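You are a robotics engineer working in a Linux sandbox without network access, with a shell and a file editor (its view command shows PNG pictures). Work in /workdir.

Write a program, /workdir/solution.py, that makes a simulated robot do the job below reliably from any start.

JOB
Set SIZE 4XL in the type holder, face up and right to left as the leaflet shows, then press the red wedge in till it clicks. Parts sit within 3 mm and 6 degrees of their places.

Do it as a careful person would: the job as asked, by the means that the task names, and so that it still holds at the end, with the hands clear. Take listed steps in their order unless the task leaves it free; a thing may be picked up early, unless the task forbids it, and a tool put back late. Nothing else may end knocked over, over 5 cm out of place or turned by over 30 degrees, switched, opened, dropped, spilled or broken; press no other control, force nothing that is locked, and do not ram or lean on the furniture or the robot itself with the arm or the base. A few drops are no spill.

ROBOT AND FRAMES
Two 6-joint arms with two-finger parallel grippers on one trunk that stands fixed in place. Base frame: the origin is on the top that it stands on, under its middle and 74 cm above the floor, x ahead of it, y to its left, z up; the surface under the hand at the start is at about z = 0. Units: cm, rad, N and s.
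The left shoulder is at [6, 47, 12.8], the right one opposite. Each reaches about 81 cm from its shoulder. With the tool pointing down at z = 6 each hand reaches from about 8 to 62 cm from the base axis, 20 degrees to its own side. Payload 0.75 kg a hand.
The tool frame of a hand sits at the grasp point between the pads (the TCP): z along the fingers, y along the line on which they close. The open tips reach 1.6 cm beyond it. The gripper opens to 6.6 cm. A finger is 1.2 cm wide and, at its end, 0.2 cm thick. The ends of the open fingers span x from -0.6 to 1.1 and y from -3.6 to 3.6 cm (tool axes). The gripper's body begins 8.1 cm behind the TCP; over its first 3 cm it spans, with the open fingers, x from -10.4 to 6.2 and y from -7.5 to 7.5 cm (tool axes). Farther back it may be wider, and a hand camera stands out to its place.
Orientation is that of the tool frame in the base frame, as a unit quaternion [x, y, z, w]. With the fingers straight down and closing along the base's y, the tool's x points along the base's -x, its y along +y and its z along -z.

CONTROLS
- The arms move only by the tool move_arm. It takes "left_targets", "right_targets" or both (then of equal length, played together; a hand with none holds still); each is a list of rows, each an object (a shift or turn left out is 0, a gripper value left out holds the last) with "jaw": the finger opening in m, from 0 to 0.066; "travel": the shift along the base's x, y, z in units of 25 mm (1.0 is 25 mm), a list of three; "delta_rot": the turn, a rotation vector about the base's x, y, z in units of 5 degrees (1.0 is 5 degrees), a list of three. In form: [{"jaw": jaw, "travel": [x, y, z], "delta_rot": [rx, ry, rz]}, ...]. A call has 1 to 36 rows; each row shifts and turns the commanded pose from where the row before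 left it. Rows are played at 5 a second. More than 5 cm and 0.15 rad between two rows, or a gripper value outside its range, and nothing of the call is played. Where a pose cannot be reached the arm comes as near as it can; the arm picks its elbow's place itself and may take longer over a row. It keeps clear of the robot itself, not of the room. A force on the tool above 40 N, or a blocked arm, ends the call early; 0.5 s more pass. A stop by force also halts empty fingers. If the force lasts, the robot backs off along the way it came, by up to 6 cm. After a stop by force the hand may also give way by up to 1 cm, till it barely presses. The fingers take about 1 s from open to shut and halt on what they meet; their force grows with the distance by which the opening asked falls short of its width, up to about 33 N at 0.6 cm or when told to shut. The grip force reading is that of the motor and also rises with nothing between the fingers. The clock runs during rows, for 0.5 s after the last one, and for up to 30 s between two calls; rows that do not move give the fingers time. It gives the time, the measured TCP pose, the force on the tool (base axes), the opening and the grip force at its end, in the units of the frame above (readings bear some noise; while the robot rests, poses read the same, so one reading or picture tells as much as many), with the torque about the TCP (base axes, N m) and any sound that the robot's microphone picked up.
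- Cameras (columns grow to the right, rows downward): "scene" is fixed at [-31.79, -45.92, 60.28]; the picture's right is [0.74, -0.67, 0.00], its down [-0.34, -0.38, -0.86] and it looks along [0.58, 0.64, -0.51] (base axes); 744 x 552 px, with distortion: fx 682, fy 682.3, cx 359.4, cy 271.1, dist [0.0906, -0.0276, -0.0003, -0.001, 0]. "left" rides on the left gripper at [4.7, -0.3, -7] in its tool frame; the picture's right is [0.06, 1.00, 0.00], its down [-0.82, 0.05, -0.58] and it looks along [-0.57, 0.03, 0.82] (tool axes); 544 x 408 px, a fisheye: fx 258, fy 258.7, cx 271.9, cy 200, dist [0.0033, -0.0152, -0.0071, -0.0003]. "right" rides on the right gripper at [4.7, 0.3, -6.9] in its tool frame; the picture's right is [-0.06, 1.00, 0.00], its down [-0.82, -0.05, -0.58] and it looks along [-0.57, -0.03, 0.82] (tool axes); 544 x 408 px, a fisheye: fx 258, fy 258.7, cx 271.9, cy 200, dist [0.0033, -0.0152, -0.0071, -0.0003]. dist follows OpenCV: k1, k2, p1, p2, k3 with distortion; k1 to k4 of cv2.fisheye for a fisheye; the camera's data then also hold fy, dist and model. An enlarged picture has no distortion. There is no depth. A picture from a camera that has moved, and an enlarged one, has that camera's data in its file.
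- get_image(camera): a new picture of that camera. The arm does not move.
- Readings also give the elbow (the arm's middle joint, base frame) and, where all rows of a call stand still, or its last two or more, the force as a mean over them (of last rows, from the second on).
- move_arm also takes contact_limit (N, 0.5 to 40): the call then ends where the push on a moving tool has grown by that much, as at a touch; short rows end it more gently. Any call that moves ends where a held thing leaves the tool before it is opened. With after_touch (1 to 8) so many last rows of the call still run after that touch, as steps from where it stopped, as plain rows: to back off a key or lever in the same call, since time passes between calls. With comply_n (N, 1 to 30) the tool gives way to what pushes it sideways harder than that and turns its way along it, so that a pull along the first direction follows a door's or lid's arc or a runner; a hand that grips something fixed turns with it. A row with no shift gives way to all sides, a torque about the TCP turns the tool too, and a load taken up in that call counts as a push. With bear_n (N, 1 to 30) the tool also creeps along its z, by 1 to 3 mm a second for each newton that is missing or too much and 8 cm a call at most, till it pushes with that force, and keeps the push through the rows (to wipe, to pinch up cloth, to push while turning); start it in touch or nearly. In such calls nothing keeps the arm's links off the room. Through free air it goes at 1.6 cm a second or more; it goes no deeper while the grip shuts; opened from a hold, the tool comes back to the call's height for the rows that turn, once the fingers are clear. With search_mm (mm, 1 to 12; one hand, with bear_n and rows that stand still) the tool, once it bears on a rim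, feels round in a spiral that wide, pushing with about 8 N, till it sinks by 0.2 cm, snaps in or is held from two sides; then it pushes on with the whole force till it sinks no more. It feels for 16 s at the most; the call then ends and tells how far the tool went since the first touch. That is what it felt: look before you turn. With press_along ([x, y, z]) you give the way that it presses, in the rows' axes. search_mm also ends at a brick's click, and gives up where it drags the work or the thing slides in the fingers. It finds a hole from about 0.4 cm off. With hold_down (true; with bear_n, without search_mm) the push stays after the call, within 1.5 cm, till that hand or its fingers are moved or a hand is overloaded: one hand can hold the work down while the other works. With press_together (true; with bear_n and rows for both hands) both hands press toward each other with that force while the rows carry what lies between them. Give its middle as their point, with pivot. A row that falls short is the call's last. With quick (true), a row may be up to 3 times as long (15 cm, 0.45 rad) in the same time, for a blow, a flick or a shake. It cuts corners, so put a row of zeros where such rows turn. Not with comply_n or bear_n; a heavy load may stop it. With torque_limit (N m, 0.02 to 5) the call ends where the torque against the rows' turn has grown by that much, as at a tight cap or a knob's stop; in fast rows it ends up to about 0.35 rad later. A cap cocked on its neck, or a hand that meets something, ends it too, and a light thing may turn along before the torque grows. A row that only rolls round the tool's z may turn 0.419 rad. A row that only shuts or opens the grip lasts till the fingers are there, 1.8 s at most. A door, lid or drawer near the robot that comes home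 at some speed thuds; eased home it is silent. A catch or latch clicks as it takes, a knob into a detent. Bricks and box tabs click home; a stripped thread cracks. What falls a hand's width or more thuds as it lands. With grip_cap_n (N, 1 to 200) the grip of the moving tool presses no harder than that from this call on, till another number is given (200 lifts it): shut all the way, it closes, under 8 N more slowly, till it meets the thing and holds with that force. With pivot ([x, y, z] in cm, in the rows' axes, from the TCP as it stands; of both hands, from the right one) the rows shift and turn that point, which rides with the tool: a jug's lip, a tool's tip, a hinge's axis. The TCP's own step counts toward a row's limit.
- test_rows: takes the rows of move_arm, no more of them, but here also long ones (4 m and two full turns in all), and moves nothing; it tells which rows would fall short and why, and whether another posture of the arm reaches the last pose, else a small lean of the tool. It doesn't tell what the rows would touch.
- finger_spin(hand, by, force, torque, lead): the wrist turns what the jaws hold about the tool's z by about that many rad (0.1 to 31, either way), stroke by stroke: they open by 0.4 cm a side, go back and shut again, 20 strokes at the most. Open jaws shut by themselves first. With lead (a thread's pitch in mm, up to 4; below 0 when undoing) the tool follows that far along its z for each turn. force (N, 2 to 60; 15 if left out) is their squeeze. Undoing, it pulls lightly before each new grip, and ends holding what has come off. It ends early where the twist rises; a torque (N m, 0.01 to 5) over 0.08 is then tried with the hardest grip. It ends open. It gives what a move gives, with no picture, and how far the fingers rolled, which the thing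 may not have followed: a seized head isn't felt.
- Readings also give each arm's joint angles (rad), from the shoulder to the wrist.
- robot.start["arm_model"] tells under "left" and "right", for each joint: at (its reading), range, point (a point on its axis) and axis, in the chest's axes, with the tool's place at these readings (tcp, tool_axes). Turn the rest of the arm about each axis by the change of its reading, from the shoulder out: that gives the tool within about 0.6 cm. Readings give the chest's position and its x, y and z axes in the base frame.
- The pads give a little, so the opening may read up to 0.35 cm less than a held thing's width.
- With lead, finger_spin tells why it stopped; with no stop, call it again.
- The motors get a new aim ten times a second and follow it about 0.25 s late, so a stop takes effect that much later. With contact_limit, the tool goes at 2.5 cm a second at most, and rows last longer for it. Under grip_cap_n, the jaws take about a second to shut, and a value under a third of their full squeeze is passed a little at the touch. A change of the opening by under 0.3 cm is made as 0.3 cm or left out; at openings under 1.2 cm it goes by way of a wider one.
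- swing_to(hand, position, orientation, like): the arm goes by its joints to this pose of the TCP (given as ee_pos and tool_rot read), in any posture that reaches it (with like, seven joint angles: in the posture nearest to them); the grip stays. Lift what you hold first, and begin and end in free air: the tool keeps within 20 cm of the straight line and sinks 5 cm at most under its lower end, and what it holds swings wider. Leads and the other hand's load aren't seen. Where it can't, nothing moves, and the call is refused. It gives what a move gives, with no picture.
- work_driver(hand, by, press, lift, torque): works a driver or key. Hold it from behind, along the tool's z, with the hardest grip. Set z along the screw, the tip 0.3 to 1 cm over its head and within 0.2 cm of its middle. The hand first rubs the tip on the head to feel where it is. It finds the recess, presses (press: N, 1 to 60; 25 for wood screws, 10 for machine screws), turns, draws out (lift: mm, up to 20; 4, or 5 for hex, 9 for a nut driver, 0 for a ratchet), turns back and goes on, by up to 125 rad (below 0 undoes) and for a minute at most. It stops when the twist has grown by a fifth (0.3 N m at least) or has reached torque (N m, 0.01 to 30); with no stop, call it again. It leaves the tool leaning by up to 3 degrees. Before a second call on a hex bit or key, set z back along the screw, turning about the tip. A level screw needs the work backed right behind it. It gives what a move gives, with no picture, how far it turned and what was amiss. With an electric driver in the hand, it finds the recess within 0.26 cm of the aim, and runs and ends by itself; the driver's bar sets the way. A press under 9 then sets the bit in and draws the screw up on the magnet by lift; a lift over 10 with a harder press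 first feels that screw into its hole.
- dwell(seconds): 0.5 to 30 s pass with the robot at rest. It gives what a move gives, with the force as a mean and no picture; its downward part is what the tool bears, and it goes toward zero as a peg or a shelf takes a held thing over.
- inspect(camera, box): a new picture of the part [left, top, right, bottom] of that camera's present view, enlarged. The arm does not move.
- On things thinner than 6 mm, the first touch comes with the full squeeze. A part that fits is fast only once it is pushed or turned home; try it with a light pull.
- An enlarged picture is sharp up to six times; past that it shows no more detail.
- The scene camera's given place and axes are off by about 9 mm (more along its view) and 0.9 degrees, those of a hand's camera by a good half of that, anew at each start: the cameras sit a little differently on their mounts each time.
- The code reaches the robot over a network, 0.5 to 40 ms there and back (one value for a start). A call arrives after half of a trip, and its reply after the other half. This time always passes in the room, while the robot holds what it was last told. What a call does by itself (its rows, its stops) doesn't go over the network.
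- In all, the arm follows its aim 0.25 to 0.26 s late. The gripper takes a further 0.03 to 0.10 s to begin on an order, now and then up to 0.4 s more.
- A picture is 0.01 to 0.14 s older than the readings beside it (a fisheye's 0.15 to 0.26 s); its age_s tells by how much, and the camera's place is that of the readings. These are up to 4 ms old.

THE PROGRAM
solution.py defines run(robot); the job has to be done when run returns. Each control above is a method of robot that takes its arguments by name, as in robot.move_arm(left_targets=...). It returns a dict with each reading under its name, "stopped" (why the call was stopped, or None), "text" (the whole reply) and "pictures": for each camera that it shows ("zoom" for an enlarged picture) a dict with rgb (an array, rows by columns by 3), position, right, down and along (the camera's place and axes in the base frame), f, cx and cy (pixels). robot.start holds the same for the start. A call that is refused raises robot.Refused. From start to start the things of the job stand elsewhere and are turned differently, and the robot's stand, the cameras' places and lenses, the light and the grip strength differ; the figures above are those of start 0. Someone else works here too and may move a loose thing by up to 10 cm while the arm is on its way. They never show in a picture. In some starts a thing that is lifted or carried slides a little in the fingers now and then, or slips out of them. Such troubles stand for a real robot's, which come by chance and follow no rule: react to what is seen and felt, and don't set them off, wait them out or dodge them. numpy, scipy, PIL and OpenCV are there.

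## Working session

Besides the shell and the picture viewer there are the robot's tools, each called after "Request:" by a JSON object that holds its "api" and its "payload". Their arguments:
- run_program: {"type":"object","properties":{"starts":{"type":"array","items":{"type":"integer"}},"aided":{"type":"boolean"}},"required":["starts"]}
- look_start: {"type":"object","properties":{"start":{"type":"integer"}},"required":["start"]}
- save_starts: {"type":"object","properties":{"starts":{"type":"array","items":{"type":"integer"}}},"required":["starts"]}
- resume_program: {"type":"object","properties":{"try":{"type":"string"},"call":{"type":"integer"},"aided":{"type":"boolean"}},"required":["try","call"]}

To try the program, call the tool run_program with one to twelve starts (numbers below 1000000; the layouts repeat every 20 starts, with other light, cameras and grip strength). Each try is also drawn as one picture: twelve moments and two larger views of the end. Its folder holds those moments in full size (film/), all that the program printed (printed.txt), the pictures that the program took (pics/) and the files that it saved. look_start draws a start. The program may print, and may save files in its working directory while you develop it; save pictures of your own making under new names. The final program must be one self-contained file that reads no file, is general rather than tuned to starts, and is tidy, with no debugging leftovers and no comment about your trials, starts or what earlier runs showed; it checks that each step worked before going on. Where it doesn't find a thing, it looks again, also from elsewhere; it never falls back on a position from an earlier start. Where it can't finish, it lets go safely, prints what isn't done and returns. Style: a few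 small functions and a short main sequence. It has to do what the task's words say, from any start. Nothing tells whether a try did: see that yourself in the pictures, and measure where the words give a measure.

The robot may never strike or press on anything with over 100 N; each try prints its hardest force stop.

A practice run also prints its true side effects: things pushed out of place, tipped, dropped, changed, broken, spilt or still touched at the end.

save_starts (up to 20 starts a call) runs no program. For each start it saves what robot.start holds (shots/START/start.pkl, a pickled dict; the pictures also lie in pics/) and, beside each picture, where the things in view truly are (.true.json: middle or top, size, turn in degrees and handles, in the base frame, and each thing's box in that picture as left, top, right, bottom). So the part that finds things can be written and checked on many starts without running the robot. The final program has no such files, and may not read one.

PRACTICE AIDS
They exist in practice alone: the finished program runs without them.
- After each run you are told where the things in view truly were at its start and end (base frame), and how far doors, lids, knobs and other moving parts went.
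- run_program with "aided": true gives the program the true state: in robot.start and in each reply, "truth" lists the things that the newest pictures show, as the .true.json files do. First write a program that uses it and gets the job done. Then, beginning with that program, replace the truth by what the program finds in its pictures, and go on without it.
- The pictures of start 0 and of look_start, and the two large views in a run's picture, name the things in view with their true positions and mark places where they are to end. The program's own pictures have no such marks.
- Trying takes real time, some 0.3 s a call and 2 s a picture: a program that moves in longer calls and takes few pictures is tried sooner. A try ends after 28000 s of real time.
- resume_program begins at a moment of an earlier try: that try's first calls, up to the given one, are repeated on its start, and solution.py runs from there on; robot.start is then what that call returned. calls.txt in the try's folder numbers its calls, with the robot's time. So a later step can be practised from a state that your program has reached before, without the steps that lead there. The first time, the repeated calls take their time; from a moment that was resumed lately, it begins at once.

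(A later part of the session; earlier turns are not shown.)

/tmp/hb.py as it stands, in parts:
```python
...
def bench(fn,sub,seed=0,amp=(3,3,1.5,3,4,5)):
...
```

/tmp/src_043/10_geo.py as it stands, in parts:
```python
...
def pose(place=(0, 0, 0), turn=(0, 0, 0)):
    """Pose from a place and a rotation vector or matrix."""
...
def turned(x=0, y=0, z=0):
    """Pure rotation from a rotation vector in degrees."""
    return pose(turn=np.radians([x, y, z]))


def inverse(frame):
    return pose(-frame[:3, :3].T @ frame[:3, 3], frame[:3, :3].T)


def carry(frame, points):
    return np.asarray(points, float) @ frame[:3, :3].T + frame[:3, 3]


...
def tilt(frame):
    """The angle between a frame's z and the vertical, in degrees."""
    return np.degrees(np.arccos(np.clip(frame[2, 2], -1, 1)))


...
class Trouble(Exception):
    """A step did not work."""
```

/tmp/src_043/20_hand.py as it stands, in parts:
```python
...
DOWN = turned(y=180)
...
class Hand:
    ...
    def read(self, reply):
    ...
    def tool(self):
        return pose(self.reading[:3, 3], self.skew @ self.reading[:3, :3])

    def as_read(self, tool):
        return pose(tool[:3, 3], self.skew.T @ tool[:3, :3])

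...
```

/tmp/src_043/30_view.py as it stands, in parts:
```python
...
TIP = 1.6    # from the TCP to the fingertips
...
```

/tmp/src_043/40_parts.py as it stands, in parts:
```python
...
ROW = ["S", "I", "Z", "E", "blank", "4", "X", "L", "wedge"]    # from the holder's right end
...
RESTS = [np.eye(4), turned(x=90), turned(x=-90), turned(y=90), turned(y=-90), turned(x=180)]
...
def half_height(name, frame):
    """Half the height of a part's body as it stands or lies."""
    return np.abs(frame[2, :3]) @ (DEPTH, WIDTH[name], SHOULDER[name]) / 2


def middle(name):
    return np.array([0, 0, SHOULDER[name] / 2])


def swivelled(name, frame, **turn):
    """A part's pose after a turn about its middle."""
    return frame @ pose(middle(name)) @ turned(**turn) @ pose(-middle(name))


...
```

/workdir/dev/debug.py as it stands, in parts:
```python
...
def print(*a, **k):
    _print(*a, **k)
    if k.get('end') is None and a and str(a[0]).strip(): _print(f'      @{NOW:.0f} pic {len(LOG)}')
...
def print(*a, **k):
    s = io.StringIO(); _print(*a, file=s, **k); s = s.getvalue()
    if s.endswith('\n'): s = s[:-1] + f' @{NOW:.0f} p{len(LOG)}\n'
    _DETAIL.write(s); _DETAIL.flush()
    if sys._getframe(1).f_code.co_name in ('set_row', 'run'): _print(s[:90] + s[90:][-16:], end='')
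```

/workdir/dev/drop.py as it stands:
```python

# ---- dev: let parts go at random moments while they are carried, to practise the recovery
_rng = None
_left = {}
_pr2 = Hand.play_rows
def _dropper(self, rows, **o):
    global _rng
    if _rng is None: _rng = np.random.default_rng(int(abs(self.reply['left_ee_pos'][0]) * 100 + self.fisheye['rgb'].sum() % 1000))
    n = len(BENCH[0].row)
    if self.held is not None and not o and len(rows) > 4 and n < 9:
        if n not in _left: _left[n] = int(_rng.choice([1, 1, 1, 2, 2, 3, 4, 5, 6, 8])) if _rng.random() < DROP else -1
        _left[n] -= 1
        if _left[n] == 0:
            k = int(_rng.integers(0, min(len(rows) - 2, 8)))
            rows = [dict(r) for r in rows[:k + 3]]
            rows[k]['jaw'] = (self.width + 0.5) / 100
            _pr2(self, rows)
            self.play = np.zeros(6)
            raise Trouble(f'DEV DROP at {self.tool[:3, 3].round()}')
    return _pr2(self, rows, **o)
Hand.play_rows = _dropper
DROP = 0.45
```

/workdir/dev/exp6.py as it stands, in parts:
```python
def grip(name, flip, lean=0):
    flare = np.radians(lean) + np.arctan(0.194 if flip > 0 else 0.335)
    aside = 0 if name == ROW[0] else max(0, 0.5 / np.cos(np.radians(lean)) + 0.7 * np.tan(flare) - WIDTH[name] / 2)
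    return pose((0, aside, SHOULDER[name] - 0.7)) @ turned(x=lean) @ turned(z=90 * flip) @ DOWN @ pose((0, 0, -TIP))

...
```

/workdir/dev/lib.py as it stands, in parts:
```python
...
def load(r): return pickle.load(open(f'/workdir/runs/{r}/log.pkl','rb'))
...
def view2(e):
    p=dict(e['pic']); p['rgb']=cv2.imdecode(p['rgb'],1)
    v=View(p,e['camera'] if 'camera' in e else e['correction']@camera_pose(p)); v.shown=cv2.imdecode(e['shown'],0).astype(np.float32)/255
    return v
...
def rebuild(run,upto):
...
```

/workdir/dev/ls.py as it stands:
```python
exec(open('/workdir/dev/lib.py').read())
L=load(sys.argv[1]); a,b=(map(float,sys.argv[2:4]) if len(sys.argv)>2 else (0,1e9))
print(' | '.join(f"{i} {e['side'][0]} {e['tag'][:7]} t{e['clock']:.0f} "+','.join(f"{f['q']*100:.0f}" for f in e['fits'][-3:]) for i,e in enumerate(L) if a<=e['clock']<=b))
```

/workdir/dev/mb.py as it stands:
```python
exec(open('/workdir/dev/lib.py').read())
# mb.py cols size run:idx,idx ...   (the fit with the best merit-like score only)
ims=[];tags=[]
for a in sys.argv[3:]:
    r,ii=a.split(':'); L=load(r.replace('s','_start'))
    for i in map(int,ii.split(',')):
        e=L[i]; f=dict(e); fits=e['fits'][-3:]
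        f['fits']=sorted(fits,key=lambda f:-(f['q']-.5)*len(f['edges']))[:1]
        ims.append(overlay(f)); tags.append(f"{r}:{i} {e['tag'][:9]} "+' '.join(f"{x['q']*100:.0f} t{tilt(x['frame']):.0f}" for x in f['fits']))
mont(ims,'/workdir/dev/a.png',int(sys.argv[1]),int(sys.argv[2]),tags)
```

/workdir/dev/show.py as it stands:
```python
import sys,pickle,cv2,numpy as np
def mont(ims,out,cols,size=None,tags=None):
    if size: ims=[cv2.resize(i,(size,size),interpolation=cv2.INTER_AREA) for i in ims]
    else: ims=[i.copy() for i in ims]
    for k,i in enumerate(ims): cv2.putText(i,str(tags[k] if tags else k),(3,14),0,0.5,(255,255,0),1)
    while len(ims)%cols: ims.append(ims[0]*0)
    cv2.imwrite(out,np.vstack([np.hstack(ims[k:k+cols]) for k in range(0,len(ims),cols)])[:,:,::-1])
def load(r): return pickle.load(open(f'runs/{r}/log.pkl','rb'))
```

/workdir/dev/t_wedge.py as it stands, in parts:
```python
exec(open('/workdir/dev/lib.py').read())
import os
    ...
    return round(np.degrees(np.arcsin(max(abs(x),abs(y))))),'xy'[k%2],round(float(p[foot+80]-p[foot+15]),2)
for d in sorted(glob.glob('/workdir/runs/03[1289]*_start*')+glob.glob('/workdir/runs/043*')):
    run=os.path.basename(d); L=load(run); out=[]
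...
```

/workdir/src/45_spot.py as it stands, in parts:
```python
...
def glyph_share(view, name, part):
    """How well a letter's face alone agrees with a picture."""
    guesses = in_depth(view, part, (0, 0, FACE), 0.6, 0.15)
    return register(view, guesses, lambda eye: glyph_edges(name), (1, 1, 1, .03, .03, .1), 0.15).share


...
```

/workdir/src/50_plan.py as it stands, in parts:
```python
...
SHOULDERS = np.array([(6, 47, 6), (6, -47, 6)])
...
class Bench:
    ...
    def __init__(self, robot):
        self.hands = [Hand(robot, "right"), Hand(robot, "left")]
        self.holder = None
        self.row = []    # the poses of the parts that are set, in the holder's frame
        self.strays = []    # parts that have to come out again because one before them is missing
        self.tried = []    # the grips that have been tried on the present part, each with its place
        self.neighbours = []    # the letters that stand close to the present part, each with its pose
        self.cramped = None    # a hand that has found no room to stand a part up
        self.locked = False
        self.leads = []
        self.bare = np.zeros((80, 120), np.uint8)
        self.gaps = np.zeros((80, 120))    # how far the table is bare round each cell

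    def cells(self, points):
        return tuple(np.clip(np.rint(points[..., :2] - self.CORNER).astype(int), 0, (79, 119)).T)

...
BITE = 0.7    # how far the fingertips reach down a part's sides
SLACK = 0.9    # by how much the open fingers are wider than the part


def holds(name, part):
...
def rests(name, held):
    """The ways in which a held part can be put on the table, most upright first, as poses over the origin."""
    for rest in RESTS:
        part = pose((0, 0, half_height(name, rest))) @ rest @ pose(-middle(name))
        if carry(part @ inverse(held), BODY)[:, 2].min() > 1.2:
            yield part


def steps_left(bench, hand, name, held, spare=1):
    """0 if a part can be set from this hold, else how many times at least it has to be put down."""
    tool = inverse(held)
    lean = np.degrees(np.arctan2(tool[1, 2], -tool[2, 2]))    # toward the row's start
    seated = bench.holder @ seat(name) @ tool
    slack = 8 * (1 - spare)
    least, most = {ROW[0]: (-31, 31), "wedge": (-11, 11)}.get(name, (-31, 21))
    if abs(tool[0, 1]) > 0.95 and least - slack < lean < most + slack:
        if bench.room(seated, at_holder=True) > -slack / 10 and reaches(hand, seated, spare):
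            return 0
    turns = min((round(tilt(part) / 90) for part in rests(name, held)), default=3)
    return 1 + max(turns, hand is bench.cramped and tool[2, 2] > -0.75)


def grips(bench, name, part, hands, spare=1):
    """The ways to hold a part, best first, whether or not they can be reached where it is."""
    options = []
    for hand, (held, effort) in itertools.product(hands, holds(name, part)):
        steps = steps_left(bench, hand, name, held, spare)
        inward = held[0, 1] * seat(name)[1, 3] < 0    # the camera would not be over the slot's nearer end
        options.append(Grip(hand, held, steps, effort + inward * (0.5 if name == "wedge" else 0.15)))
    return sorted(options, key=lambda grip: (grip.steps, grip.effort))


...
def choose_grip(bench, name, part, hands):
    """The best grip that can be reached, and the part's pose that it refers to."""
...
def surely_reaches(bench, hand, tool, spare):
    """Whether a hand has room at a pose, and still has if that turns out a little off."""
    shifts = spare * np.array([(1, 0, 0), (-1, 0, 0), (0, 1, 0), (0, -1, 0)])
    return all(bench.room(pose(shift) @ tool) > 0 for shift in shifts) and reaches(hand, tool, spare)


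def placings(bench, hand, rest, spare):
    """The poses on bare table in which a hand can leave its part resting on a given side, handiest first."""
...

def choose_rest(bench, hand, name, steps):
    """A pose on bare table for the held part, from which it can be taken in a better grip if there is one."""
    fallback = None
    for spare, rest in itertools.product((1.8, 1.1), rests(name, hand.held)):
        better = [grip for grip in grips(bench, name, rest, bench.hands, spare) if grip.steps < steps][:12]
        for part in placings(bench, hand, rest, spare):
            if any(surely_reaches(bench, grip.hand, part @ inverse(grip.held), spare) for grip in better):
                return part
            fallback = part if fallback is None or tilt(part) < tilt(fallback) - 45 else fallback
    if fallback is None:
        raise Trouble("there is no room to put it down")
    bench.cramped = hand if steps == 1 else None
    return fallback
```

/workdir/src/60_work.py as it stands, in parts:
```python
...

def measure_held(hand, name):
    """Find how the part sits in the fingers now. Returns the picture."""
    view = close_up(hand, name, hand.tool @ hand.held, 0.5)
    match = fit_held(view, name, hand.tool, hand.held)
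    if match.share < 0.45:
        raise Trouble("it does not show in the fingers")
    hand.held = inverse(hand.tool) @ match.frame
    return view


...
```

```bash
cd /workdir; export OMP_NUM_THREADS=1; python - <<'E'
f='src/50_plan.py'
s=open(f).read()
a='''        for part in placings(bench, hand, rest, spare):
'''
assert a in s
s=s.replace(a,'''        for part in itertools.islice(placings(bench, hand, rest, spare), None if better else 1):
''')
open(f,'w').write(s)
E
cat > /tmp/t5.py <<'E'
exec(open('/workdir/dev/lib.py').read())
import os,collections
R=collections.defaultdict(list)
for d in sorted(glob.glob('/workdir/runs/03[189]*_start*')+glob.glob('/workdir/runs/043*')):
    run=os.path.basename(d); L=load(run)
    for i,e in enumerate(L[:-1]):
        if len(e['row'])>7: continue
        name=ROW[len(e['row'])]
        if name not in ('S','E','4','L'): continue
        f=None
        if e['tag']=='examine' and L[i-1]['tag']=='examine' and L[i-1]['clock']==e['clock'] and L[i+1]['fits'] and L[i+1]['tag']=='measure' and e['fits']:
            f=max(e['fits'],key=lambda f:f['q'])['frame']; g=max(L[i+1]['fits'],key=lambda f:f['q'])['frame']
            if f[:3,0]@g[:3,0]<0: f=swivelled(name,f,z=180)
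            k='close'
        if e['tag']=='measure_held' and L[i-1]['tag']=='measure' and e['fits']:
            f=max(e['fits'],key=lambda f:f['q'])['frame']; k='held'
        if f is None or tilt(f)>30: continue
        v=view2(e); a,b=glyph_share(v,name,f),glyph_share(v,name,swivelled(name,f,z=180))
        R[name,k].append((round(100*(a-b)),run[1:].replace('_start','s')+':%d'%i))
for k,v in sorted(R.items()): print(k,len(v),sorted(v)[:4])
E
time python /tmp/t5.py
```

```text
('4', 'close') 33 [(68, '38s32:82'), (69, '43s46:119'), (70, '39s43:125'), (70, '43s47:102')]
('4', 'held') 29 [(49, '43s48:130'), (51, '38s28:132'), (51, '43s49:159'), (54, '43s48:140')]
('E', 'close') 26 [(8, '39s44:76'), (28, '39s42:95'), (30, '38s36:58'), (33, '31s2:55')]
('E', 'held') 26 [(24, '43s47:66'), (27, '38s20:62'), (29, '39s43:65'), (31, '43s46:91')]
('L', 'close') 37 [(24, '38s35:130'), (24, '39s44:145'), (26, '39s44:150'), (30, '38s28:164')]
('L', 'held') 28 [(32, '38s28:168'), (36, '39s41:219'), (40, '43s48:178'), (44, '38s28:160')]
('S', 'close') 29 [(-25, '43s49:45'), (19, '38s25:18'), (21, '43s45:18'), (22, '31s11:21')]
('S', 'held') 25 [(-26, '43s49:49'), (24, '39s41:28'), (24, '39s42:27'), (26, '31s11:25')]
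real	0m17.152s
user	0m16.413s
sys	0m0.351s
```

```bash
cd /workdir; export OMP_NUM_THREADS=1; cat > /tmp/t3.py <<'E'
exec(open('/workdir/dev/lib.py').read())
for run,i,name,steps in (('043_start45',63,'Z',2),('043_start45',137,'Z',1),('043_start45',179,'Z',1),('043_start49',184,'X',2),('043_start49',222,'X',2),('043_start49',230,'X',1),('043_start49',34,'S',2),('043_start49',42,'S',1),('043_start49',108,'E',1),('043_start45',221,'blank',2),('043_start45',230,'blank',1)):
    b,L=rebuild(run,i); h=b.hands[L[i]['side']=='left']
    t=time.time(); p=choose_rest(b,h,name,steps); print(run,i,L[i]['tag'],h.side,p[:3,3].round(),'tilt',tilt(p).round(),b.cramped and b.cramped.side,'%.1fs'%(time.time()-t))
    if b.cramped:
        b.hands[1].held=None
        t=time.time(); p=choose_rest(b,h,name,2); print('   then',p[:3,3].round(),tilt(p).round(),b.cramped and b.cramped.side,'%.1fs'%(time.time()-t))
E
python /tmp/t3.py
```

```text
043_start45 63 survey right [14. -3.  1.] tilt 90.0 None 2.0s
043_start45 137 survey right [15. -5.  1.] tilt 90.0 right 0.7s
   then [15. -5.  1.] 90.0 None 1.1s
043_start45 179 survey right [ 30. -36.   0.] tilt 0.0 None 0.5s
043_start49 184 survey right [ 17. -19.   1.] tilt 90.0 None 0.1s
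043_start49 222 survey left [30. 29.  1.] tilt 90.0 None 0.2s
043_start49 230 survey left [28. 32.  0.] tilt 0.0 None 0.1s
043_start49 34 survey right [15. -9.  1.] tilt 90.0 None 0.3s
043_start49 42 survey right [ 12. -16.   0.] tilt 0.0 None 0.4s
043_start49 108 survey right [ 14. -18.   0.] tilt 0.0 None 0.0s
043_start45 221 survey left [28. 29.  0.] tilt 90.0 None 0.4s
043_start45 230 survey left [28. 34.  0.] tilt 0.0 None 0.3s
```

```bash
cd /workdir; export OMP_NUM_THREADS=1; cat > /tmp/t3.py <<'E'
exec(open('/workdir/dev/lib.py').read())
for run,i,name,steps in (('043_start45',63,'Z',2),('043_start45',146,'Z',2),('043_start49',184,'X',2),('043_start45',221,'blank',2)):
    b,L=rebuild(run,i); h=b.hands[L[i]['side']=='left']
    for c in b.hands:
        b.cramped=c
        t=time.time(); p=choose_rest(b,h,name,steps); print(run,i,L[i]['tag'],h.side,'cramped',c.side,p[:3,3].round(),p[:3,2].round(1),b.cramped and b.cramped.side,'%.1fs'%(time.time()-t))
E
python /tmp/t3.py
```

```text
043_start45 63 survey right cramped right [14. -3.  1.] [ 0.3 -0.9  0. ] None 1.6s
043_start45 63 survey right cramped left [14. -3.  1.] [ 0.3 -0.9  0. ] None 1.6s
043_start45 146 survey right cramped right [13. -5.  1.] [-0.6 -0.8  0. ] None 1.9s
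043_start45 146 survey right cramped left [13. -5.  1.] [-0.6 -0.8  0. ] None 1.9s
043_start49 184 survey right cramped right [ 17. -19.   1.] [-0.6  0.8  0. ] right 0.1s
043_start49 184 survey right cramped left [ 17. -19.   1.] [-0.6  0.8  0. ] left 0.1s
043_start45 221 survey left cramped right [28. 29.  0.] [0.3 0.9 0. ] right 0.4s
043_start45 221 survey left cramped left [30. 31.  0.] [ 0. -1.  0.] None 3.7s
```

```bash
cd /workdir; export OMP_NUM_THREADS=1; cat > /tmp/t3.py <<'E'
exec(open('/workdir/dev/lib.py').read())
for run,i in (('043_start45',137),('043_start49',184),('043_start46',30),('043_start47',30),('043_start48',30),('043_start61',30),('039_start42',30),('039_start43',30),('039_start44',30)):
    b,L=rebuild(run,i); out=[]
    spots=[np.array([x,y,0]) for x in range(12,46,4) for y in range(-38,40,4)]
    spots=[s for s in spots if b.gaps[b.cells(s)]>3.3 and np.linalg.norm(s-SHOULDERS,axis=1).min()>26]
    for lean,tip in ((-30,.57),(-40,.57),(40,1.3),(45,1.3),(50,1.3),(55,1.3)):
        t0=pose((0,0,tip))@turned(y=-lean)@DOWN@pose((0,0,-TIP))
        assert (t0[2,0]<0)==(lean>0)
        out.append(f'{lean}:'+'/'.join(str(sum(any(surely_reaches(b,h,pose(s)@turned(z=yaw)@t0,1.1 if lean<0 else .5) for yaw in range(0,360,20)) for s in spots)) for h in b.hands))
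    print(run,len(spots),*out,flush=True)
E
time python /tmp/t3.py
```

```text
043_start45 31 -30:4/11 -40:0/7 40:2/11 45:0/10 50:0/10 55:0/9
043_start49 60 -30:13/18 -40:4/8 40:24/30 45:10/17 50:7/15 55:6/12
043_start46 60 -30:36/43 -40:28/31 40:44/49 45:39/46 50:39/46 55:33/42
043_start47 56 -30:33/18 -40:20/8 40:43/29 45:34/20 50:27/17 55:24/14
043_start48 62 -30:48/33 -40:39/21 40:50/38 45:48/33 50:49/32 55:39/26
043_start61 46 -30:4/9 -40:0/1 40:6/9 45:3/4 50:3/3 55:0/3
039_start42 62 -30:38/40 -40:26/23 40:46/43 45:40/36 50:38/34 55:32/31
039_start43 65 -30:38/34 -40:25/21 40:46/42 45:41/34 50:38/31 55:30/25
039_start44 65 -30:44/32 -40:28/19 40:48/37 45:43/24 50:37/25 55:26/19
real	0m26.992s
user	0m26.455s
sys	0m0.:00s
```

```bash
cd /workdir; export OMP_NUM_THREADS=1; cat > /tmp/e.py <<'E'
def sub(f,a,b):
    s=open(f).read(); assert s.count(a)==1,(f,a,s.count(a)); open(f,'w').write(s.replace(a,b))
f='src/50_plan.py'
sub(f,'''    turns = min((round(tilt(part) / 90) for part in rests(name, held)), default=3)
    return 1 + max(turns, hand is bench.cramped and tool[2, 2] > -0.75)
''','''    return 1 + min((tilt(part) / 90 for part in rests(name, held)), default=3)
''')
sub(f,'''        self.cramped = None    # a hand that has found no room to stand a part up
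''','''        self.cramped = None    # a hand that has found no room to change its grip
''')
sub(f,'''    for rest in RESTS:
        part = pose((0, 0, half_height(name, rest)))''','''    for rest in RESTS[:1] + SLANTS + RESTS[1:]:
        part = pose((0, 0, half_height(name, rest)))''')
sub(f,'''SLACK = 0.9    # by how much the open fingers are wider than the part
''','''SLACK = 0.9    # by how much the open fingers are wider than the part
SLANTS = [turned(x=10), turned(x=-10), turned(y=10), turned(y=-10)]    # a part rights itself from these
''')
sub(f,'''        steps = steps_left(bench, hand, name, held, spare)
''','''        steps = steps_left(bench, hand, name, held, spare)
        steps += 1.5 * (steps > 0 and hand is bench.cramped)
''')
s=open(f).read()
i=s.index('def choose_rest(')
s=s[:i]+'''def rests_toward(bench, hand, name, steps):
    """The poses on bare table for the held part from which it can be taken with at most so many steps left."""
    for spare, rest in itertools.product((1.8, 1.1), rests(name, hand.held)):
        following = [grip for grip in grips(bench, name, rest, bench.hands, spare) if grip.steps < steps + 0.3][:12]
        for part in placings(bench, hand, rest, spare) if following else ():
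            if any(surely_reaches(bench, grip.hand, part @ inverse(grip.held), spare) for grip in following):
                yield part


def choose_rest(bench, hand, name, steps):
    """Where to put the held part down: for a better grip, else for the other hand, else anywhere."""
    for part in rests_toward(bench, hand, name, steps - 1):
        return part
    bench.cramped = hand
    anywhere = (part for rest in rests(name, hand.held) for part in placings(bench, hand, rest, 0.8))
    for part in itertools.chain(rests_toward(bench, hand, name, max(steps, 2)), anywhere):
        return part
    raise Trouble("there is no room to put it down")
'''
open(f,'w').write(s)
E
python /tmp/e.py
cat > /tmp/t3.py <<'E'
exec(open('/workdir/dev/lib.py').read())
# geometric play-through of standing a fallen part up
rng=np.random.default_rng(int(sys.argv[1]))
for run,i in (('043_start45',137),('043_start61',100),('043_start49',184),('043_start47',30),('039_start41',60),('038_start28',60),('038_start36',60),('038_start35',60)):
    b,L=rebuild(run,i); res=[]
    for trial in range(4):
        name=ROW[rng.integers(0,9)]; b.cramped=None; b.neighbours=[]; rest=RESTS[rng.integers(1,6)]
        while True:
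            p=np.array([rng.uniform(12,32),rng.uniform(-30,30),0])
            if b.gaps[b.cells(p)]>1.5: break
        part=pose(p+(0,0,half_height(name,rest)))@turned(z=rng.uniform(0,360))@rest@pose(-middle(name))
        log=name+':'; t=time.time()
        try:
          for k in range(12):
            g,part=choose_grip(b,name,part,b.hands); h=g.hand
            h.reading=h.as_read(part@inverse(g.held)); h.held=g.held
            if tilt(part)>30: h.held=pose((0,0,TIP))@turned(y=rng.normal(0,3))@pose((0,0,-TIP))@g.held
            steps=steps_left(b,h,name,h.held,.4); log+=' %s%.1f'%(h.side[0],steps)
            if not steps: break
            part=choose_rest(b,h,name,steps); h.held=None
            part=pose((*rng.normal(0,.8,2),0))@part; c=carry(part,middle(name))
            ax=np.argmax(np.abs(part[2,:3])); tv=np.cross(part[:3,ax],(0,0,np.sign(part[2,ax])))
            R=turned(z=rng.normal(0,3))@pose(turn=tv*np.arcsin(np.linalg.norm(tv))/max(np.linalg.norm(tv),1e-9))@pose(turn=part[:3,:3])
            part=pose((c[0],c[1],half_height(name,R)))@R@pose(-middle(name))
        except Trouble as e: log+=' '+str(e)
        res.append(log+' (%.0fs)'%(time.time()-t))
    print(run,' | '.join(res),flush=True)
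E
time python /tmp/t3.py 1
```

```text
043_start45 blank: r1.1 r0.0 (1s) | 4: l1.1 l0.0 (0s) | wedge: r1.1 r0.0 (1s) | X: r3.0 l3.0 l2.0 l1.1 l0.0 (4s)
043_start61 E: l2.0 l1.1 l0.0 (0s) | L: r3.0 r2.0 r2.0 l2.0 l1.1 l0.0 (7s) | 4: r1.0 r0.0 (1s) | blank: r1.1 r0.0 (1s)
043_start49 blank: r2.0 r1.1 r0.0 (0s) | X: l1.1 l0.0 (0s) | wedge: l2.0 l1.0 l0.0 (0s) | S: r2.0 r1.1 r0.0 (0s)
043_start47 S: l1.1 l0.0 (0s) | E: l2.0 l1.1 l0.0 (0s) | L: r2.0 r1.0 l0.0 (1s) | blank: r1.0 r0.0 (3s)
039_start41 L: r2.0 r1.1 r0.0 (1s) | E: l1.1 l0.0 (0s) | S: l2.0 l1.1 l0.0 (1s) | S: r1.1 r0.0 (1s)
038_start28 S: r1.0 r0.0 (0s) | 4: l2.0 r1.1 l0.0 (0s) | wedge: r1.1 l0.0 (1s) | L: r1.0 l0.0 (1s)
038_start36 L: r2.0 l1.1 l0.0 (1s) | I: r2.0 l1.1 l0.0 (0s) | I: l2.0 l1.0 l0.0 (1s) | I: r2.0 l1.1 l0.0 (0s)
038_start35 Z: l2.0 l1.1 l0.0 (0s) | X: r3.0 r2.0 r1.1 r0.0 (1s) | I: r2.0 r1.1 r0.0 (0s) | blank: l2.0 l1.0 l0.0 (0s)
real	0m39.503s
user	0m38.779s
sys	0m1.214s
```

```bash
cd /workdir; export OMP_NUM_THREADS=1; for s in 2 3 4 5 6 7; do python /tmp/t3.py $s; done | tr '|' '\n' | awk '{n=gsub(/[lr][0-9]\.[0-9]/,"&"); c[n]++; if (n>4 || /room|reach/) print} END {for (k in c) print k, c[k]}'
```

```text
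039_start41 S: r3.0 r3.0 r2.0 r2.0 l2.0 l1.0 l0.0 (7s) 
 Z: l3.0 l3.0 l2.0 l2.0 r2.0 r1.1 r0.0 (8s) 
 wedge: r2.0 r2.0 l2.0 l1.1 l0.0 (6s) 
 I: r3.0 l3.0 l2.0 l1.1 l0.0 (4s)
 X: l3.0 l3.0 l3.0 l2.0 l1.0 l0.0 (1s) 
043_start45 X: r3.0 l3.0 l2.0 l1.0 l0.0 (3s) 
 L: l3.0 l2.0 l2.0 r2.0 r1.1 r0.0 (7s) 
 4: r3.0 r2.0 r2.0 l2.0 l1.1 l0.0 (7s)
 X: r3.0 r3.0 r2.0 l1.1 l0.0 (2s) 
1 3
2 80
3 85
4 15
5 4
6 3
7 2
```

```bash
cd /workdir; cat src/*.py dev/debug.py dev/drop.py > solution.py; python -m py_compile solution.py && echo ok
```

```text
ok
```

Request:
{"api": "run_program", "payload": {"starts": [50,51,52,53,65,81]}}

```text
start 50: the program ran to its end; ended at 1014 s after 620 calls; force stops 1, the hardest at 47 N; side effects: none; picture: runs/044_start50/film.png
truly, at the start (base frame, cm): letter s type middle [34.0, -24.3, 2.4], turned -98.0 degrees; letter i type middle [33.5, 15.5, 1.2], turned -14.0 degrees; letter z type middle [8.0, -18.7, 1.2], turned -31.0 degrees; letter e type middle [36.0, 25.8, 1.2], turned 8.0 degrees; blank type middle [34.7, 22.5, 1.0], turned 79.0 degrees; figure four type middle [34.5, -20.1, 2.4], turned 82.0 degrees; letter x type middle [20.6, 33.0, 1.2], turned 138.0 degrees; letter l type middle [9.7, -24.2, 1.2], turned -157.0 degrees; locking wedge middle [15.6, 8.2, 2.0], turned -36.0 degrees; type stick middle [27.5, 20.5, 0.9], turned -90.0 degrees; letter m type middle [18.0, 20.5, 2.4], turned -90.0 degrees; type stick middle [18.0, 20.5, 0.9], turned -90.0 degrees; sample label middle [34.0, -1.0, 0.1], turned -87.0 degrees; letter t type middle [35.1, -15.9, 2.4], turned -98.0 degrees; type leaflet middle [49.8, -3.1, 13.3], turned -88.0 degrees; type stick middle [34.5, -20.1, 0.9], turned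 -98.0 degrees
truly, at the end (base frame, cm): letter s type middle [23.5, -5.9, 5.8], turned -90.0 degrees; letter i type middle [23.5, -4.9, 5.8], turned 90.0 degrees; letter z type middle [23.5, -3.9, 5.8], turned -90.0 degrees; letter e type middle [23.5, -2.8, 5.8], turned -90.0 degrees; blank type middle [23.5, -1.7, 5.6], turned -90.0 degrees; figure four type middle [23.5, -0.6, 5.8], turned -90.0 degrees; letter x type middle [23.5, 0.8, 5.8], turned 90.0 degrees; letter l type middle [23.5, 2.0, 5.8], turned -90.0 degrees; locking wedge middle [23.5, 3.6, 6.6], turned 90.0 degrees; type stick middle [18.0, -22.5, 0.9], turned -90.0 degrees; letter m type middle [18.0, 20.5, 2.4], turned -90.0 degrees; lower die middle [27.0, -50.3, 3.7], turned -90.0 degrees; type stick middle [18.0, 20.5, 0.9], turned -90.0 degrees; type stick middle [27.5, 20.5, 0.9], turned -90.0 degrees; press ram middle [27.0, -54.8, 5.8], turned -90.0 degrees; type stick middle [34.4, -20.1, 0.9], turned -99.0 degrees
S: DEV DROP at [ 34. -24.   7.] @124 p24
blank: stopped in row 7 (left hand): the force on the tool passed its limit at 47 N (the red one @442 p76
blank: DEV DROP at [33. 28. 19.] @470 p82
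wedge: DEV DROP at [17.  6. 14.] @923 p161
The row is set and the wedge has clicked. @1014 p176

start 51: the program ran to its end; ended at 1122 s after 711 calls; force stops 0; side effects: none; picture: runs/044_start51/film.png
truly, at the start (base frame, cm): letter s type middle [33.4, -30.7, 1.2], turned 143.0 degrees; letter i type middle [33.8, 12.7, 1.2], turned -109.0 degrees; letter z type middle [19.4, -12.4, 1.2], turned 102.0 degrees; letter e type middle [32.8, 28.6, 1.2], turned 9.0 degrees; blank type middle [33.5, 15.8, 1.0], turned 177.0 degrees; figure four type middle [33.8, -24.1, 1.2], turned -67.0 degrees; letter x type middle [30.6, 33.4, 1.2], turned -55.0 degrees; letter l type middle [24.2, -23.2, 1.2], turned -76.0 degrees; locking wedge middle [25.3, 10.1, 2.0], turned -112.0 degrees; letter t type middle [37.5, -18.3, 2.4], turned -90.0 degrees; type stick middle [37.5, -22.5, 0.9], turned -90.0 degrees; type stick middle [28.0, -22.5, 0.9], turned -90.0 degrees; sample label middle [44.0, -1.0, 0.1], turned -87.0 degrees; letter m type middle [28.0, 20.5, 2.4], turned -90.0 degrees; type stick middle [28.0, 20.5, 0.9], turned -90.0 degrees; type stick middle [37.5, 20.5, 0.9], turned -90.0 degrees
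truly, at the end (base frame, cm): letter s type middle [33.5, -5.9, 5.8], turned -90.0 degrees; letter i type middle [33.5, -4.9, 5.8], turned -90.0 degrees; letter z type middle [33.5, -3.9, 5.8], turned 90.0 degrees; letter e type middle [33.5, -2.8, 5.8], turned -90.0 degrees; blank type middle [33.5, -1.7, 5.6], turned -90.0 degrees; figure four type middle [33.5, -0.6, 5.8], turned -90.0 degrees; letter x type middle [33.5, 0.8, 5.8], turned 90.0 degrees; letter l type middle [33.5, 2.1, 5.8], turned -90.0 degrees; locking wedge middle [33.5, 3.6, 6.6], turned 91.0 degrees; letter m type middle [28.0, 20.5, 2.4], turned -90.0 degrees; type stick middle [28.0, -22.5, 0.9], turned -90.0 degrees; type stick middle [28.0, 20.5, 0.9], turned -90.0 degrees; type stick middle [37.4, -22.4, 0.9], turned -89.0 degrees; letter t type middle [37.3, -18.2, 2.4], turned -90.0 degrees; type stick middle [38.0, 20.4, 0.9], turned -89.0 degrees; edge guide middle [27.2, -53.0, 1.0], turned 0.0 degrees
E: DEV DROP at [33. 28.  5.] @358 p64
blank: DEV DROP at [34. 16.  5.] @468 p82
4: DEV DROP at [33.  0. 13.] @596 p107
X: DEV DROP at [32. 12. 14.] @690 p126
X: the fingers did not get down to it @714 p131
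X: stopped in row 6 (left hand): the held thing left the tool; the commanded pose is now td one @741 p136
X: the fingers did not get down to it @763 p140
L: DEV DROP at [ 24. -23.  12.] @955 p174
The row is set and the wedge has clicked. @1122 p203

start 52: the program ran to its end; ended at 935 s after 600 calls; force stops 1, the hardest at 44 N; side effects: none; picture: runs/044_start52/film.png
truly, at the start (base frame, cm): letter s type middle [32.8, -25.7, 1.2], turned -168.0 degrees; letter i type middle [41.1, 21.7, 1.2], turned -42.0 degrees; letter z type middle [22.2, -7.6, 1.2], turned -109.0 degrees; letter e type middle [45.1, 34.3, 1.2], turned -33.0 degrees; blank type middle [44.0, 25.1, 1.0], turned 146.0 degrees; figure four type middle [32.8, -18.1, 1.2], turned 56.0 degrees; letter x type middle [27.1, 34.0, 1.2], turned -102.0 degrees; letter l type middle [18.5, -18.0, 1.2], turned -62.0 degrees; locking wedge middle [25.4, 11.9, 2.0], turned -77.0 degrees; letter m type middle [28.0, 25.5, 2.4], turned -90.0 degrees; type stick middle [37.5, 25.5, 0.9], turned -90.0 degrees; type stick middle [28.0, 25.5, 0.9], turned -90.0 degrees; letter t type middle [37.5, -13.3, 2.4], turned -90.0 degrees; type stick middle [28.0, -17.5, 0.9], turned -90.0 degrees; type stick middle [37.5, -17.5, 0.9], turned -90.0 degrees; sample label middle [44.0, 4.0, 0.1], turned -87.0 degrees
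truly, at the end (base frame, cm): letter s type middle [33.5, -0.9, 5.8], turned -90.0 degrees; letter i type middle [33.5, 0.1, 5.8], turned 90.0 degrees; letter z type middle [33.5, 1.1, 5.8], turned -90.0 degrees; letter e type middle [33.5, 2.3, 5.8], turned -90.0 degrees; blank type middle [33.5, 3.3, 5.6], turned -90.0 degrees; figure four type middle [33.5, 4.5, 5.8], turned -89.0 degrees; letter x type middle [33.5, 5.8, 5.8], turned 90.0 degrees; letter l type middle [33.5, 7.1, 5.8], turned -90.0 degrees; locking wedge middle [33.5, 8.7, 6.6], turned -90.0 degrees; letter m type middle [28.0, 25.5, 2.4], turned -90.0 degrees; type stick middle [28.0, 25.5, 0.9], turned -90.0 degrees; press ram middle [37.0, -49.8, 5.8], turned -90.0 degrees; edge guide middle [27.2, -48.0, 1.0], turned 0.0 degrees; type stick middle [37.5, 25.5, 0.9], turned -90.0 degrees; type stick middle [28.0, -17.5, 0.9], turned -90.0 degrees; parts block middle [37.0, -49.8, 1.8], turned -90.0 degrees
blank: DEV DROP at [44. 24.  5.] @365 p74
blank: stopped in row 8 (left hand): the force on the tool passed its limit at 44 N (the red one @392 p78
L: DEV DROP at [33.  9. 11.] @746 p142
L: it is not where it was @772 p146
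The row is set and the wedge has clicked. @935 p175

start 53: the program ran to its end; ended at 8056 s after 5572 calls; force stops 0; side effects: none; picture: runs/044_start53/film.png
truly, at the start (base frame, cm): letter s type middle [21.7, -32.4, 1.2], turned 73.0 degrees; letter i type middle [29.2, 12.9, 1.2], turned 78.0 degrees; letter z type middle [11.8, -16.4, 1.2], turned 35.0 degrees; letter e type middle [31.9, 25.4, 1.2], turned 70.0 degrees; blank type middle [34.5, 20.0, 1.0], turned 19.0 degrees; figure four type middle [22.9, -25.2, 1.2], turned -12.0 degrees; letter x type middle [18.7, 31.0, 1.2], turned -28.0 degrees; letter l type middle [7.8, -20.1, 1.2], turned 148.0 degrees; locking wedge middle [12.0, 1.3, 2.0], turned -172.0 degrees; letter t type middle [27.5, -18.3, 2.4], turned -90.0 degrees; type leaflet middle [50.4, 6.6, 13.3], turned -97.0 degrees; type stick middle [27.5, -22.5, 0.9], turned -90.0 degrees; type stick middle [28.3, 24.2, 0.9], turned -103.0 degrees; sample label middle [34.0, -1.0, 0.1], turned -87.0 degrees; letter m type middle [18.0, 20.5, 2.4], turned -90.0 degrees; type stick middle [18.0, 20.5, 0.9], turned -90.0 degrees
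truly, at the end (base frame, cm): letter s type middle [23.5, -5.9, 5.8], turned -90.0 degrees; letter i type middle [23.5, -4.9, 5.8], turned 90.0 degrees; letter z type middle [23.5, -3.9, 5.8], turned 87.0 degrees; letter e type middle [23.5, -2.7, 5.8], turned -91.0 degrees; blank type middle [23.5, -0.8, 5.6], turned -91.0 degrees; figure four type middle [22.9, -25.2, 1.2], turned -12.0 degrees; letter x type middle [18.7, 31.0, 1.2], turned -28.0 degrees; letter l type middle [7.8, -20.1, 1.2], turned 148.0 degrees; locking wedge middle [12.0, 1.3, 2.0], turned -172.0 degrees; letter m type middle [18.0, 20.5, 2.4], turned -90.0 degrees; type stick middle [28.3, 24.2, 0.9], turned -101.0 degrees; type stick middle [18.1, -22.5, 0.9], turned -90.0 degrees; type stick middle [27.5, -22.5, 0.9], turned -90.0 degrees; lower die middle [27.0, -50.3, 3.7], turned -90.0 degrees; letter t type middle [27.5, -18.3, 2.4], turned -90.0 degrees; type stick middle [18.0, 20.5, 0.9], turned -90.0 degrees
S: DEV DROP at [23. -5.  7.] @143 p29
S: it does not show in the fingers @148 p30
S: it does not show in the fingers @153 p31
I: DEV DROP at [29. 12. 12.] @252 p51
I: it is not where it was @315 p62
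I: it is not where it was @331 p65
I: it is not where it was @395 p76
I: it is not where it was @412 p79
I: stopped in row 6 (left hand): the held thing left the tool; the commanded pose is now ted one @442 p84
I: it is not where it was @463 p87
I: stopped in row 5 (left hand): the held thing left the tool; the commanded pose is now ted one @490 p93
I: it is not where it was @504 p96
I: it is not where it was @572 p107
Z: DEV DROP at [ 11. -17.   5.] @723 p133
Z: stopped in row 5 (right hand): the held thing left the tool; the commanded pose is now d one @757 p140
Z: stopped in row 4 (right hand): the held thing left the tool; the commanded pose is now d one @802 p148
E: DEV DROP at [31. 25. 14.] @966 p176
E: stopped in row 6 (left hand): the held thing left the tool; the commanded pose is now td one @992 p181
E: stopped in row 8 (left hand): the held thing left the tool; the commanded pose is now t one @1024 p188
blank: DEV DROP at [23. -0. 12.] @1264 p228
blank: it is nowhere to be seen @1538 p279
blank: it is nowhere to be seen @1812 p330
blank: it is nowhere to be seen @2095 p383
blank: it is nowhere to be seen @2373 p434
blank: it is nowhere to be seen @2663 p487
blank: it is nowhere to be seen @2941 p538
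blank: it is nowhere to be seen @3228 p591
blank: it is nowhere to be seen @3521 p644
blank: it is nowhere to be seen @3804 p695
blank: it is nowhere to be seen @4088 p746
blank: it is nowhere to be seen @4378 p799
blank: it is nowhere to be seen @4660 p850
blank: it is nowhere to be seen @4941 p901
blank: it is nowhere to be seen @5221 p952
blank: it is nowhere to be seen @5513 p1005
blank: it is nowhere to be seen @5788 p1056
blank: it is nowhere to be seen @6072 p1109
blank: it is nowhere to be seen @6356 p1162
blank: it is nowhere to be seen @6639 p1213
blank: it is nowhere to be seen @6919 p1264
blank: it is nowhere to be seen @7199 p1315
blank: it is nowhere to be seen @7483 p1368
blank: it is nowhere to be seen @7761 p1419
blank: it is nowhere to be seen @8043 p1470
Stopped: too many tries with blank @8051 p1470
Not seen in place: blank, 4, X, L, wedge @8056 p1470

start 65: the program ran to its end; ended at 1571 s after 970 calls; force stops 1, the hardest at 62 N; side effects: none; picture: runs/044_start65/film.png
truly, at the start (base frame, cm): letter s type middle [37.0, -34.2, 1.2], turned -56.0 degrees; letter i type middle [30.4, 6.4, 1.2], turned 95.0 degrees; letter z type middle [15.3, -12.0, 1.2], turned -131.0 degrees; letter e type middle [33.0, 22.1, 1.2], turned 122.0 degrees; blank type middle [30.2, 18.1, 0.5], turned -159.0 degrees; figure four type middle [35.0, -29.2, 1.2], turned -108.0 degrees; letter x type middle [21.8, 26.5, 1.2], turned 43.0 degrees; letter l type middle [22.9, -27.2, 1.2], turned -156.0 degrees; locking wedge middle [20.8, 2.6, 2.0], turned 81.0 degrees; type leaflet middle [48.3, 4.6, 13.3], turned -92.0 degrees; sample label middle [34.0, -6.0, 0.1], turned -87.0 degrees; letter t type middle [27.5, -23.3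, 2.4], turned -90.0 degrees; type stick middle [25.9, 15.6, 0.9], turned -73.0 degrees; letter m type middle [18.0, 15.5, 2.4], turned -90.0 degrees; type stick middle [27.5, -27.5, 0.9], turned -90.0 degrees; type stick middle [18.0, 15.5, 0.9], turned -90.0 degrees
truly, at the end (base frame, cm): letter s type middle [23.5, -10.9, 5.8], turned -90.0 degrees; letter i type middle [23.5, -9.9, 5.8], turned -90.0 degrees; letter z type middle [23.5, -8.9, 5.8], turned -90.0 degrees; letter e type middle [23.5, -7.7, 5.8], turned -90.0 degrees; blank type middle [23.5, -6.7, 5.6], turned 90.0 degrees; figure four type middle [23.5, -5.5, 5.8], turned -91.0 degrees; letter x type middle [23.5, -4.1, 5.8], turned 89.0 degrees; letter l type middle [23.5, -2.8, 5.8], turned -90.0 degrees; locking wedge middle [23.5, -1.3, 6.6], turned -90.0 degrees; letter t type middle [27.5, -23.3, 2.4], turned -90.0 degrees; type stick middle [27.5, -27.5, 0.9], turned -90.0 degrees; letter m type middle [18.0, 15.5, 2.4], turned -90.0 degrees; type stick middle [14.5, -19.9, 0.9], turned -79.0 degrees; type stick middle [18.0, 15.5, 0.9], turned -90.0 degrees; type stick middle [25.9, 15.6, 0.9], turned -73.0 degrees; lower die middle [27.0, -55.3, 3.7], turned -90.0 degrees
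I: DEV DROP at [24. -9. 11.] @218 p43
I: the arm can't go any lower here @335 p61
I: the arm can't go any lower here @357 p63
E: DEV DROP at [34. 22. 15.] @674 p114
E: it is not where it was @798 p136
blank: DEV DROP at [30. 18. 15.] @1011 p173
blank: stopped in row 1 (left hand): the force on the tool passed its limit at 62 N (the r one @1080 p186
The row is set and the wedge has clicked. @1571 p269

start 81: the program ran to its end; ended at 2061 s after 1282 calls; force stops 7, the hardest at 55 N; side effects: none; picture: runs/044_start81/film.png
truly, at the start (base frame, cm): letter s type middle [18.0, -32.9, 1.2], turned 132.0 degrees; letter i type middle [28.8, 14.0, 1.2], turned 142.0 degrees; letter z type middle [3.6, -20.7, 1.2], turned 158.0 degrees; letter e type middle [22.6, 23.5, 1.2], turned -67.0 degrees; blank type middle [18.5, 17.4, 1.0], turned 15.0 degrees; figure four type middle [28.1, -23.4, 2.4], turned 90.0 degrees; letter x type middle [13.9, 27.6, 1.2], turned -120.0 degrees; letter l type middle [5.4, -29.3, 1.2], turned -53.0 degrees; locking wedge middle [7.8, -3.7, 2.0], turned 37.0 degrees; type leaflet middle [45.5, 0.7, 13.3], turned -88.0 degrees; letter t type middle [28.1, -19.2, 2.4], turned -90.0 degrees; type stick middle [28.1, -23.4, 0.9], turned -90.0 degrees; type stick middle [22.5, 15.5, 0.9], turned -90.0 degrees; sample label middle [29.0, -6.0, 0.1], turned -87.0 degrees; letter m type middle [13.0, 15.5, 2.4], turned -90.0 degrees; type stick middle [13.0, 15.5, 0.9], turned -90.0 degrees
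truly, at the end (base frame, cm): letter s type middle [18.5, -10.9, 5.8], turned -90.0 degrees; letter i type middle [18.5, -9.9, 5.8], turned 90.0 degrees; letter z type middle [18.5, -8.9, 5.8], turned 90.0 degrees; letter e type middle [18.5, -7.7, 5.8], turned -90.0 degrees; blank type middle [18.5, -6.7, 5.6], turned 90.0 degrees; figure four type middle [18.5, -5.5, 5.8], turned -90.0 degrees; letter x type middle [18.5, -4.2, 5.8], turned 90.0 degrees; letter l type middle [18.5, -2.9, 5.8], turned -90.0 degrees; locking wedge middle [18.5, -1.4, 6.6], turned -90.0 degrees; type stick middle [13.0, -27.5, 0.9], turned -90.0 degrees; type stick middle [28.1, -23.4, 0.9], turned -90.0 degrees; letter t type middle [28.1, -19.2, 2.4], turned -90.0 degrees; type stick middle [22.5, 15.5, 0.9], turned -90.0 degrees; lower die middle [22.0, -55.3, 3.7], turned -90.0 degrees; letter m type middle [13.0, 15.5, 2.4], turned -90.0 degrees; type stick middle [13.0, 15.5, 0.9], turned -90.0 degrees
S: it is not where it was @108 p20
I: DEV DROP at [18. -9. 12.] @230 p46
I: it is not where it was @257 p49
I: it is not where it was @275 p52
I: stopped in row 8 (right hand): the force on the tool passed its limit at 40 N (the readed one @352 p57
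I: stopped in row 7 (right hand): the force on the tool passed its limit at 44 N (the readed one @379 p60
I: the fingers could not be brought over it @436 p69
I: stopped in row 8 (right hand): the force on the tool passed its limit at 46 N (the readed one @470 p72
I: it is not where it was @498 p77
I: stopped in row 7 (right hand): the force on the tool passed its limit at 49 N (the readed one @524 p80
I: stopped in row 3 (right hand): the force on the tool passed its limit at 51 N (the readed one @561 p84
I: stopped in row 8 (right hand): the force on the tool passed its limit at 42 N (the readed one @583 p87
I: the fingers did not close on it as they should @624 p95
I: stopped in row 8 (right hand): the force on the tool passed its limit at 55 N (the readd one @800 p122
I: the fingers did not get down to it @826 p127
wedge: DEV DROP at [ 16. -10.  20.] @1797 p307
The row is set and the wedge has clicked. @2061 p342
```

```bash
cd /workdir; export OMP_NUM_THREADS=1; grep -h "force on the tool" runs/044*/detail.txt | sed -E 's/.*(stopped in row [0-9]+)/\1/' | cut -c1-330 | head -3; python dev/ls.py 044_start50 405 445; python dev/ls.py 044_start52 360 395; python dev/ls.py 044_start65 1010 1085;  python dev/mb.py 5 300 044s50:71,73,74,75,76 044s52:74,76,77,78,79 044s65:182,183,184,185,186
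```

```text
stopped in row 7 (left hand): the force on the tool passed its limit at 47 N (the readings are from after the stop); the commanded pose is now the measured one @442 p76
stopped in row 8 (left hand): the force on the tool passed its limit at 44 N (the readings are from after the stop); the commanded pose is now the measured one @392 p78
stopped in row 1 (left hand): the force on the tool passed its limit at 62 N (the readings are from after the stop); the commanded pose is now the measured one @1080 p186
74 l measure t422 55,93 | 75 l measure t440 67,67,67
72 l measure t361 90 | 73 l measure t363 97 | 74 l examine t373 81,80,96 | 75 l examine t373 83,83 | 76 l measure t381 33,88 | 77 l measure t390 46,48,64
173 l examine t1018 69,70,100 | 174 l examine t1018 100,51 | 175 l measure t1024 97 | 176 l measure t1027 91 | 177 l measure t1028 95 | 178 l measure t1032 95 | 179 l survey t1037  | 180 l measure t1044 100 | 181 l examine t1060 73,73,100 | 182 l examine t1060 96,46 | 183 l measure t1075 100 | 184 l measure t1078 100 | 185 l measure t1079 100
```

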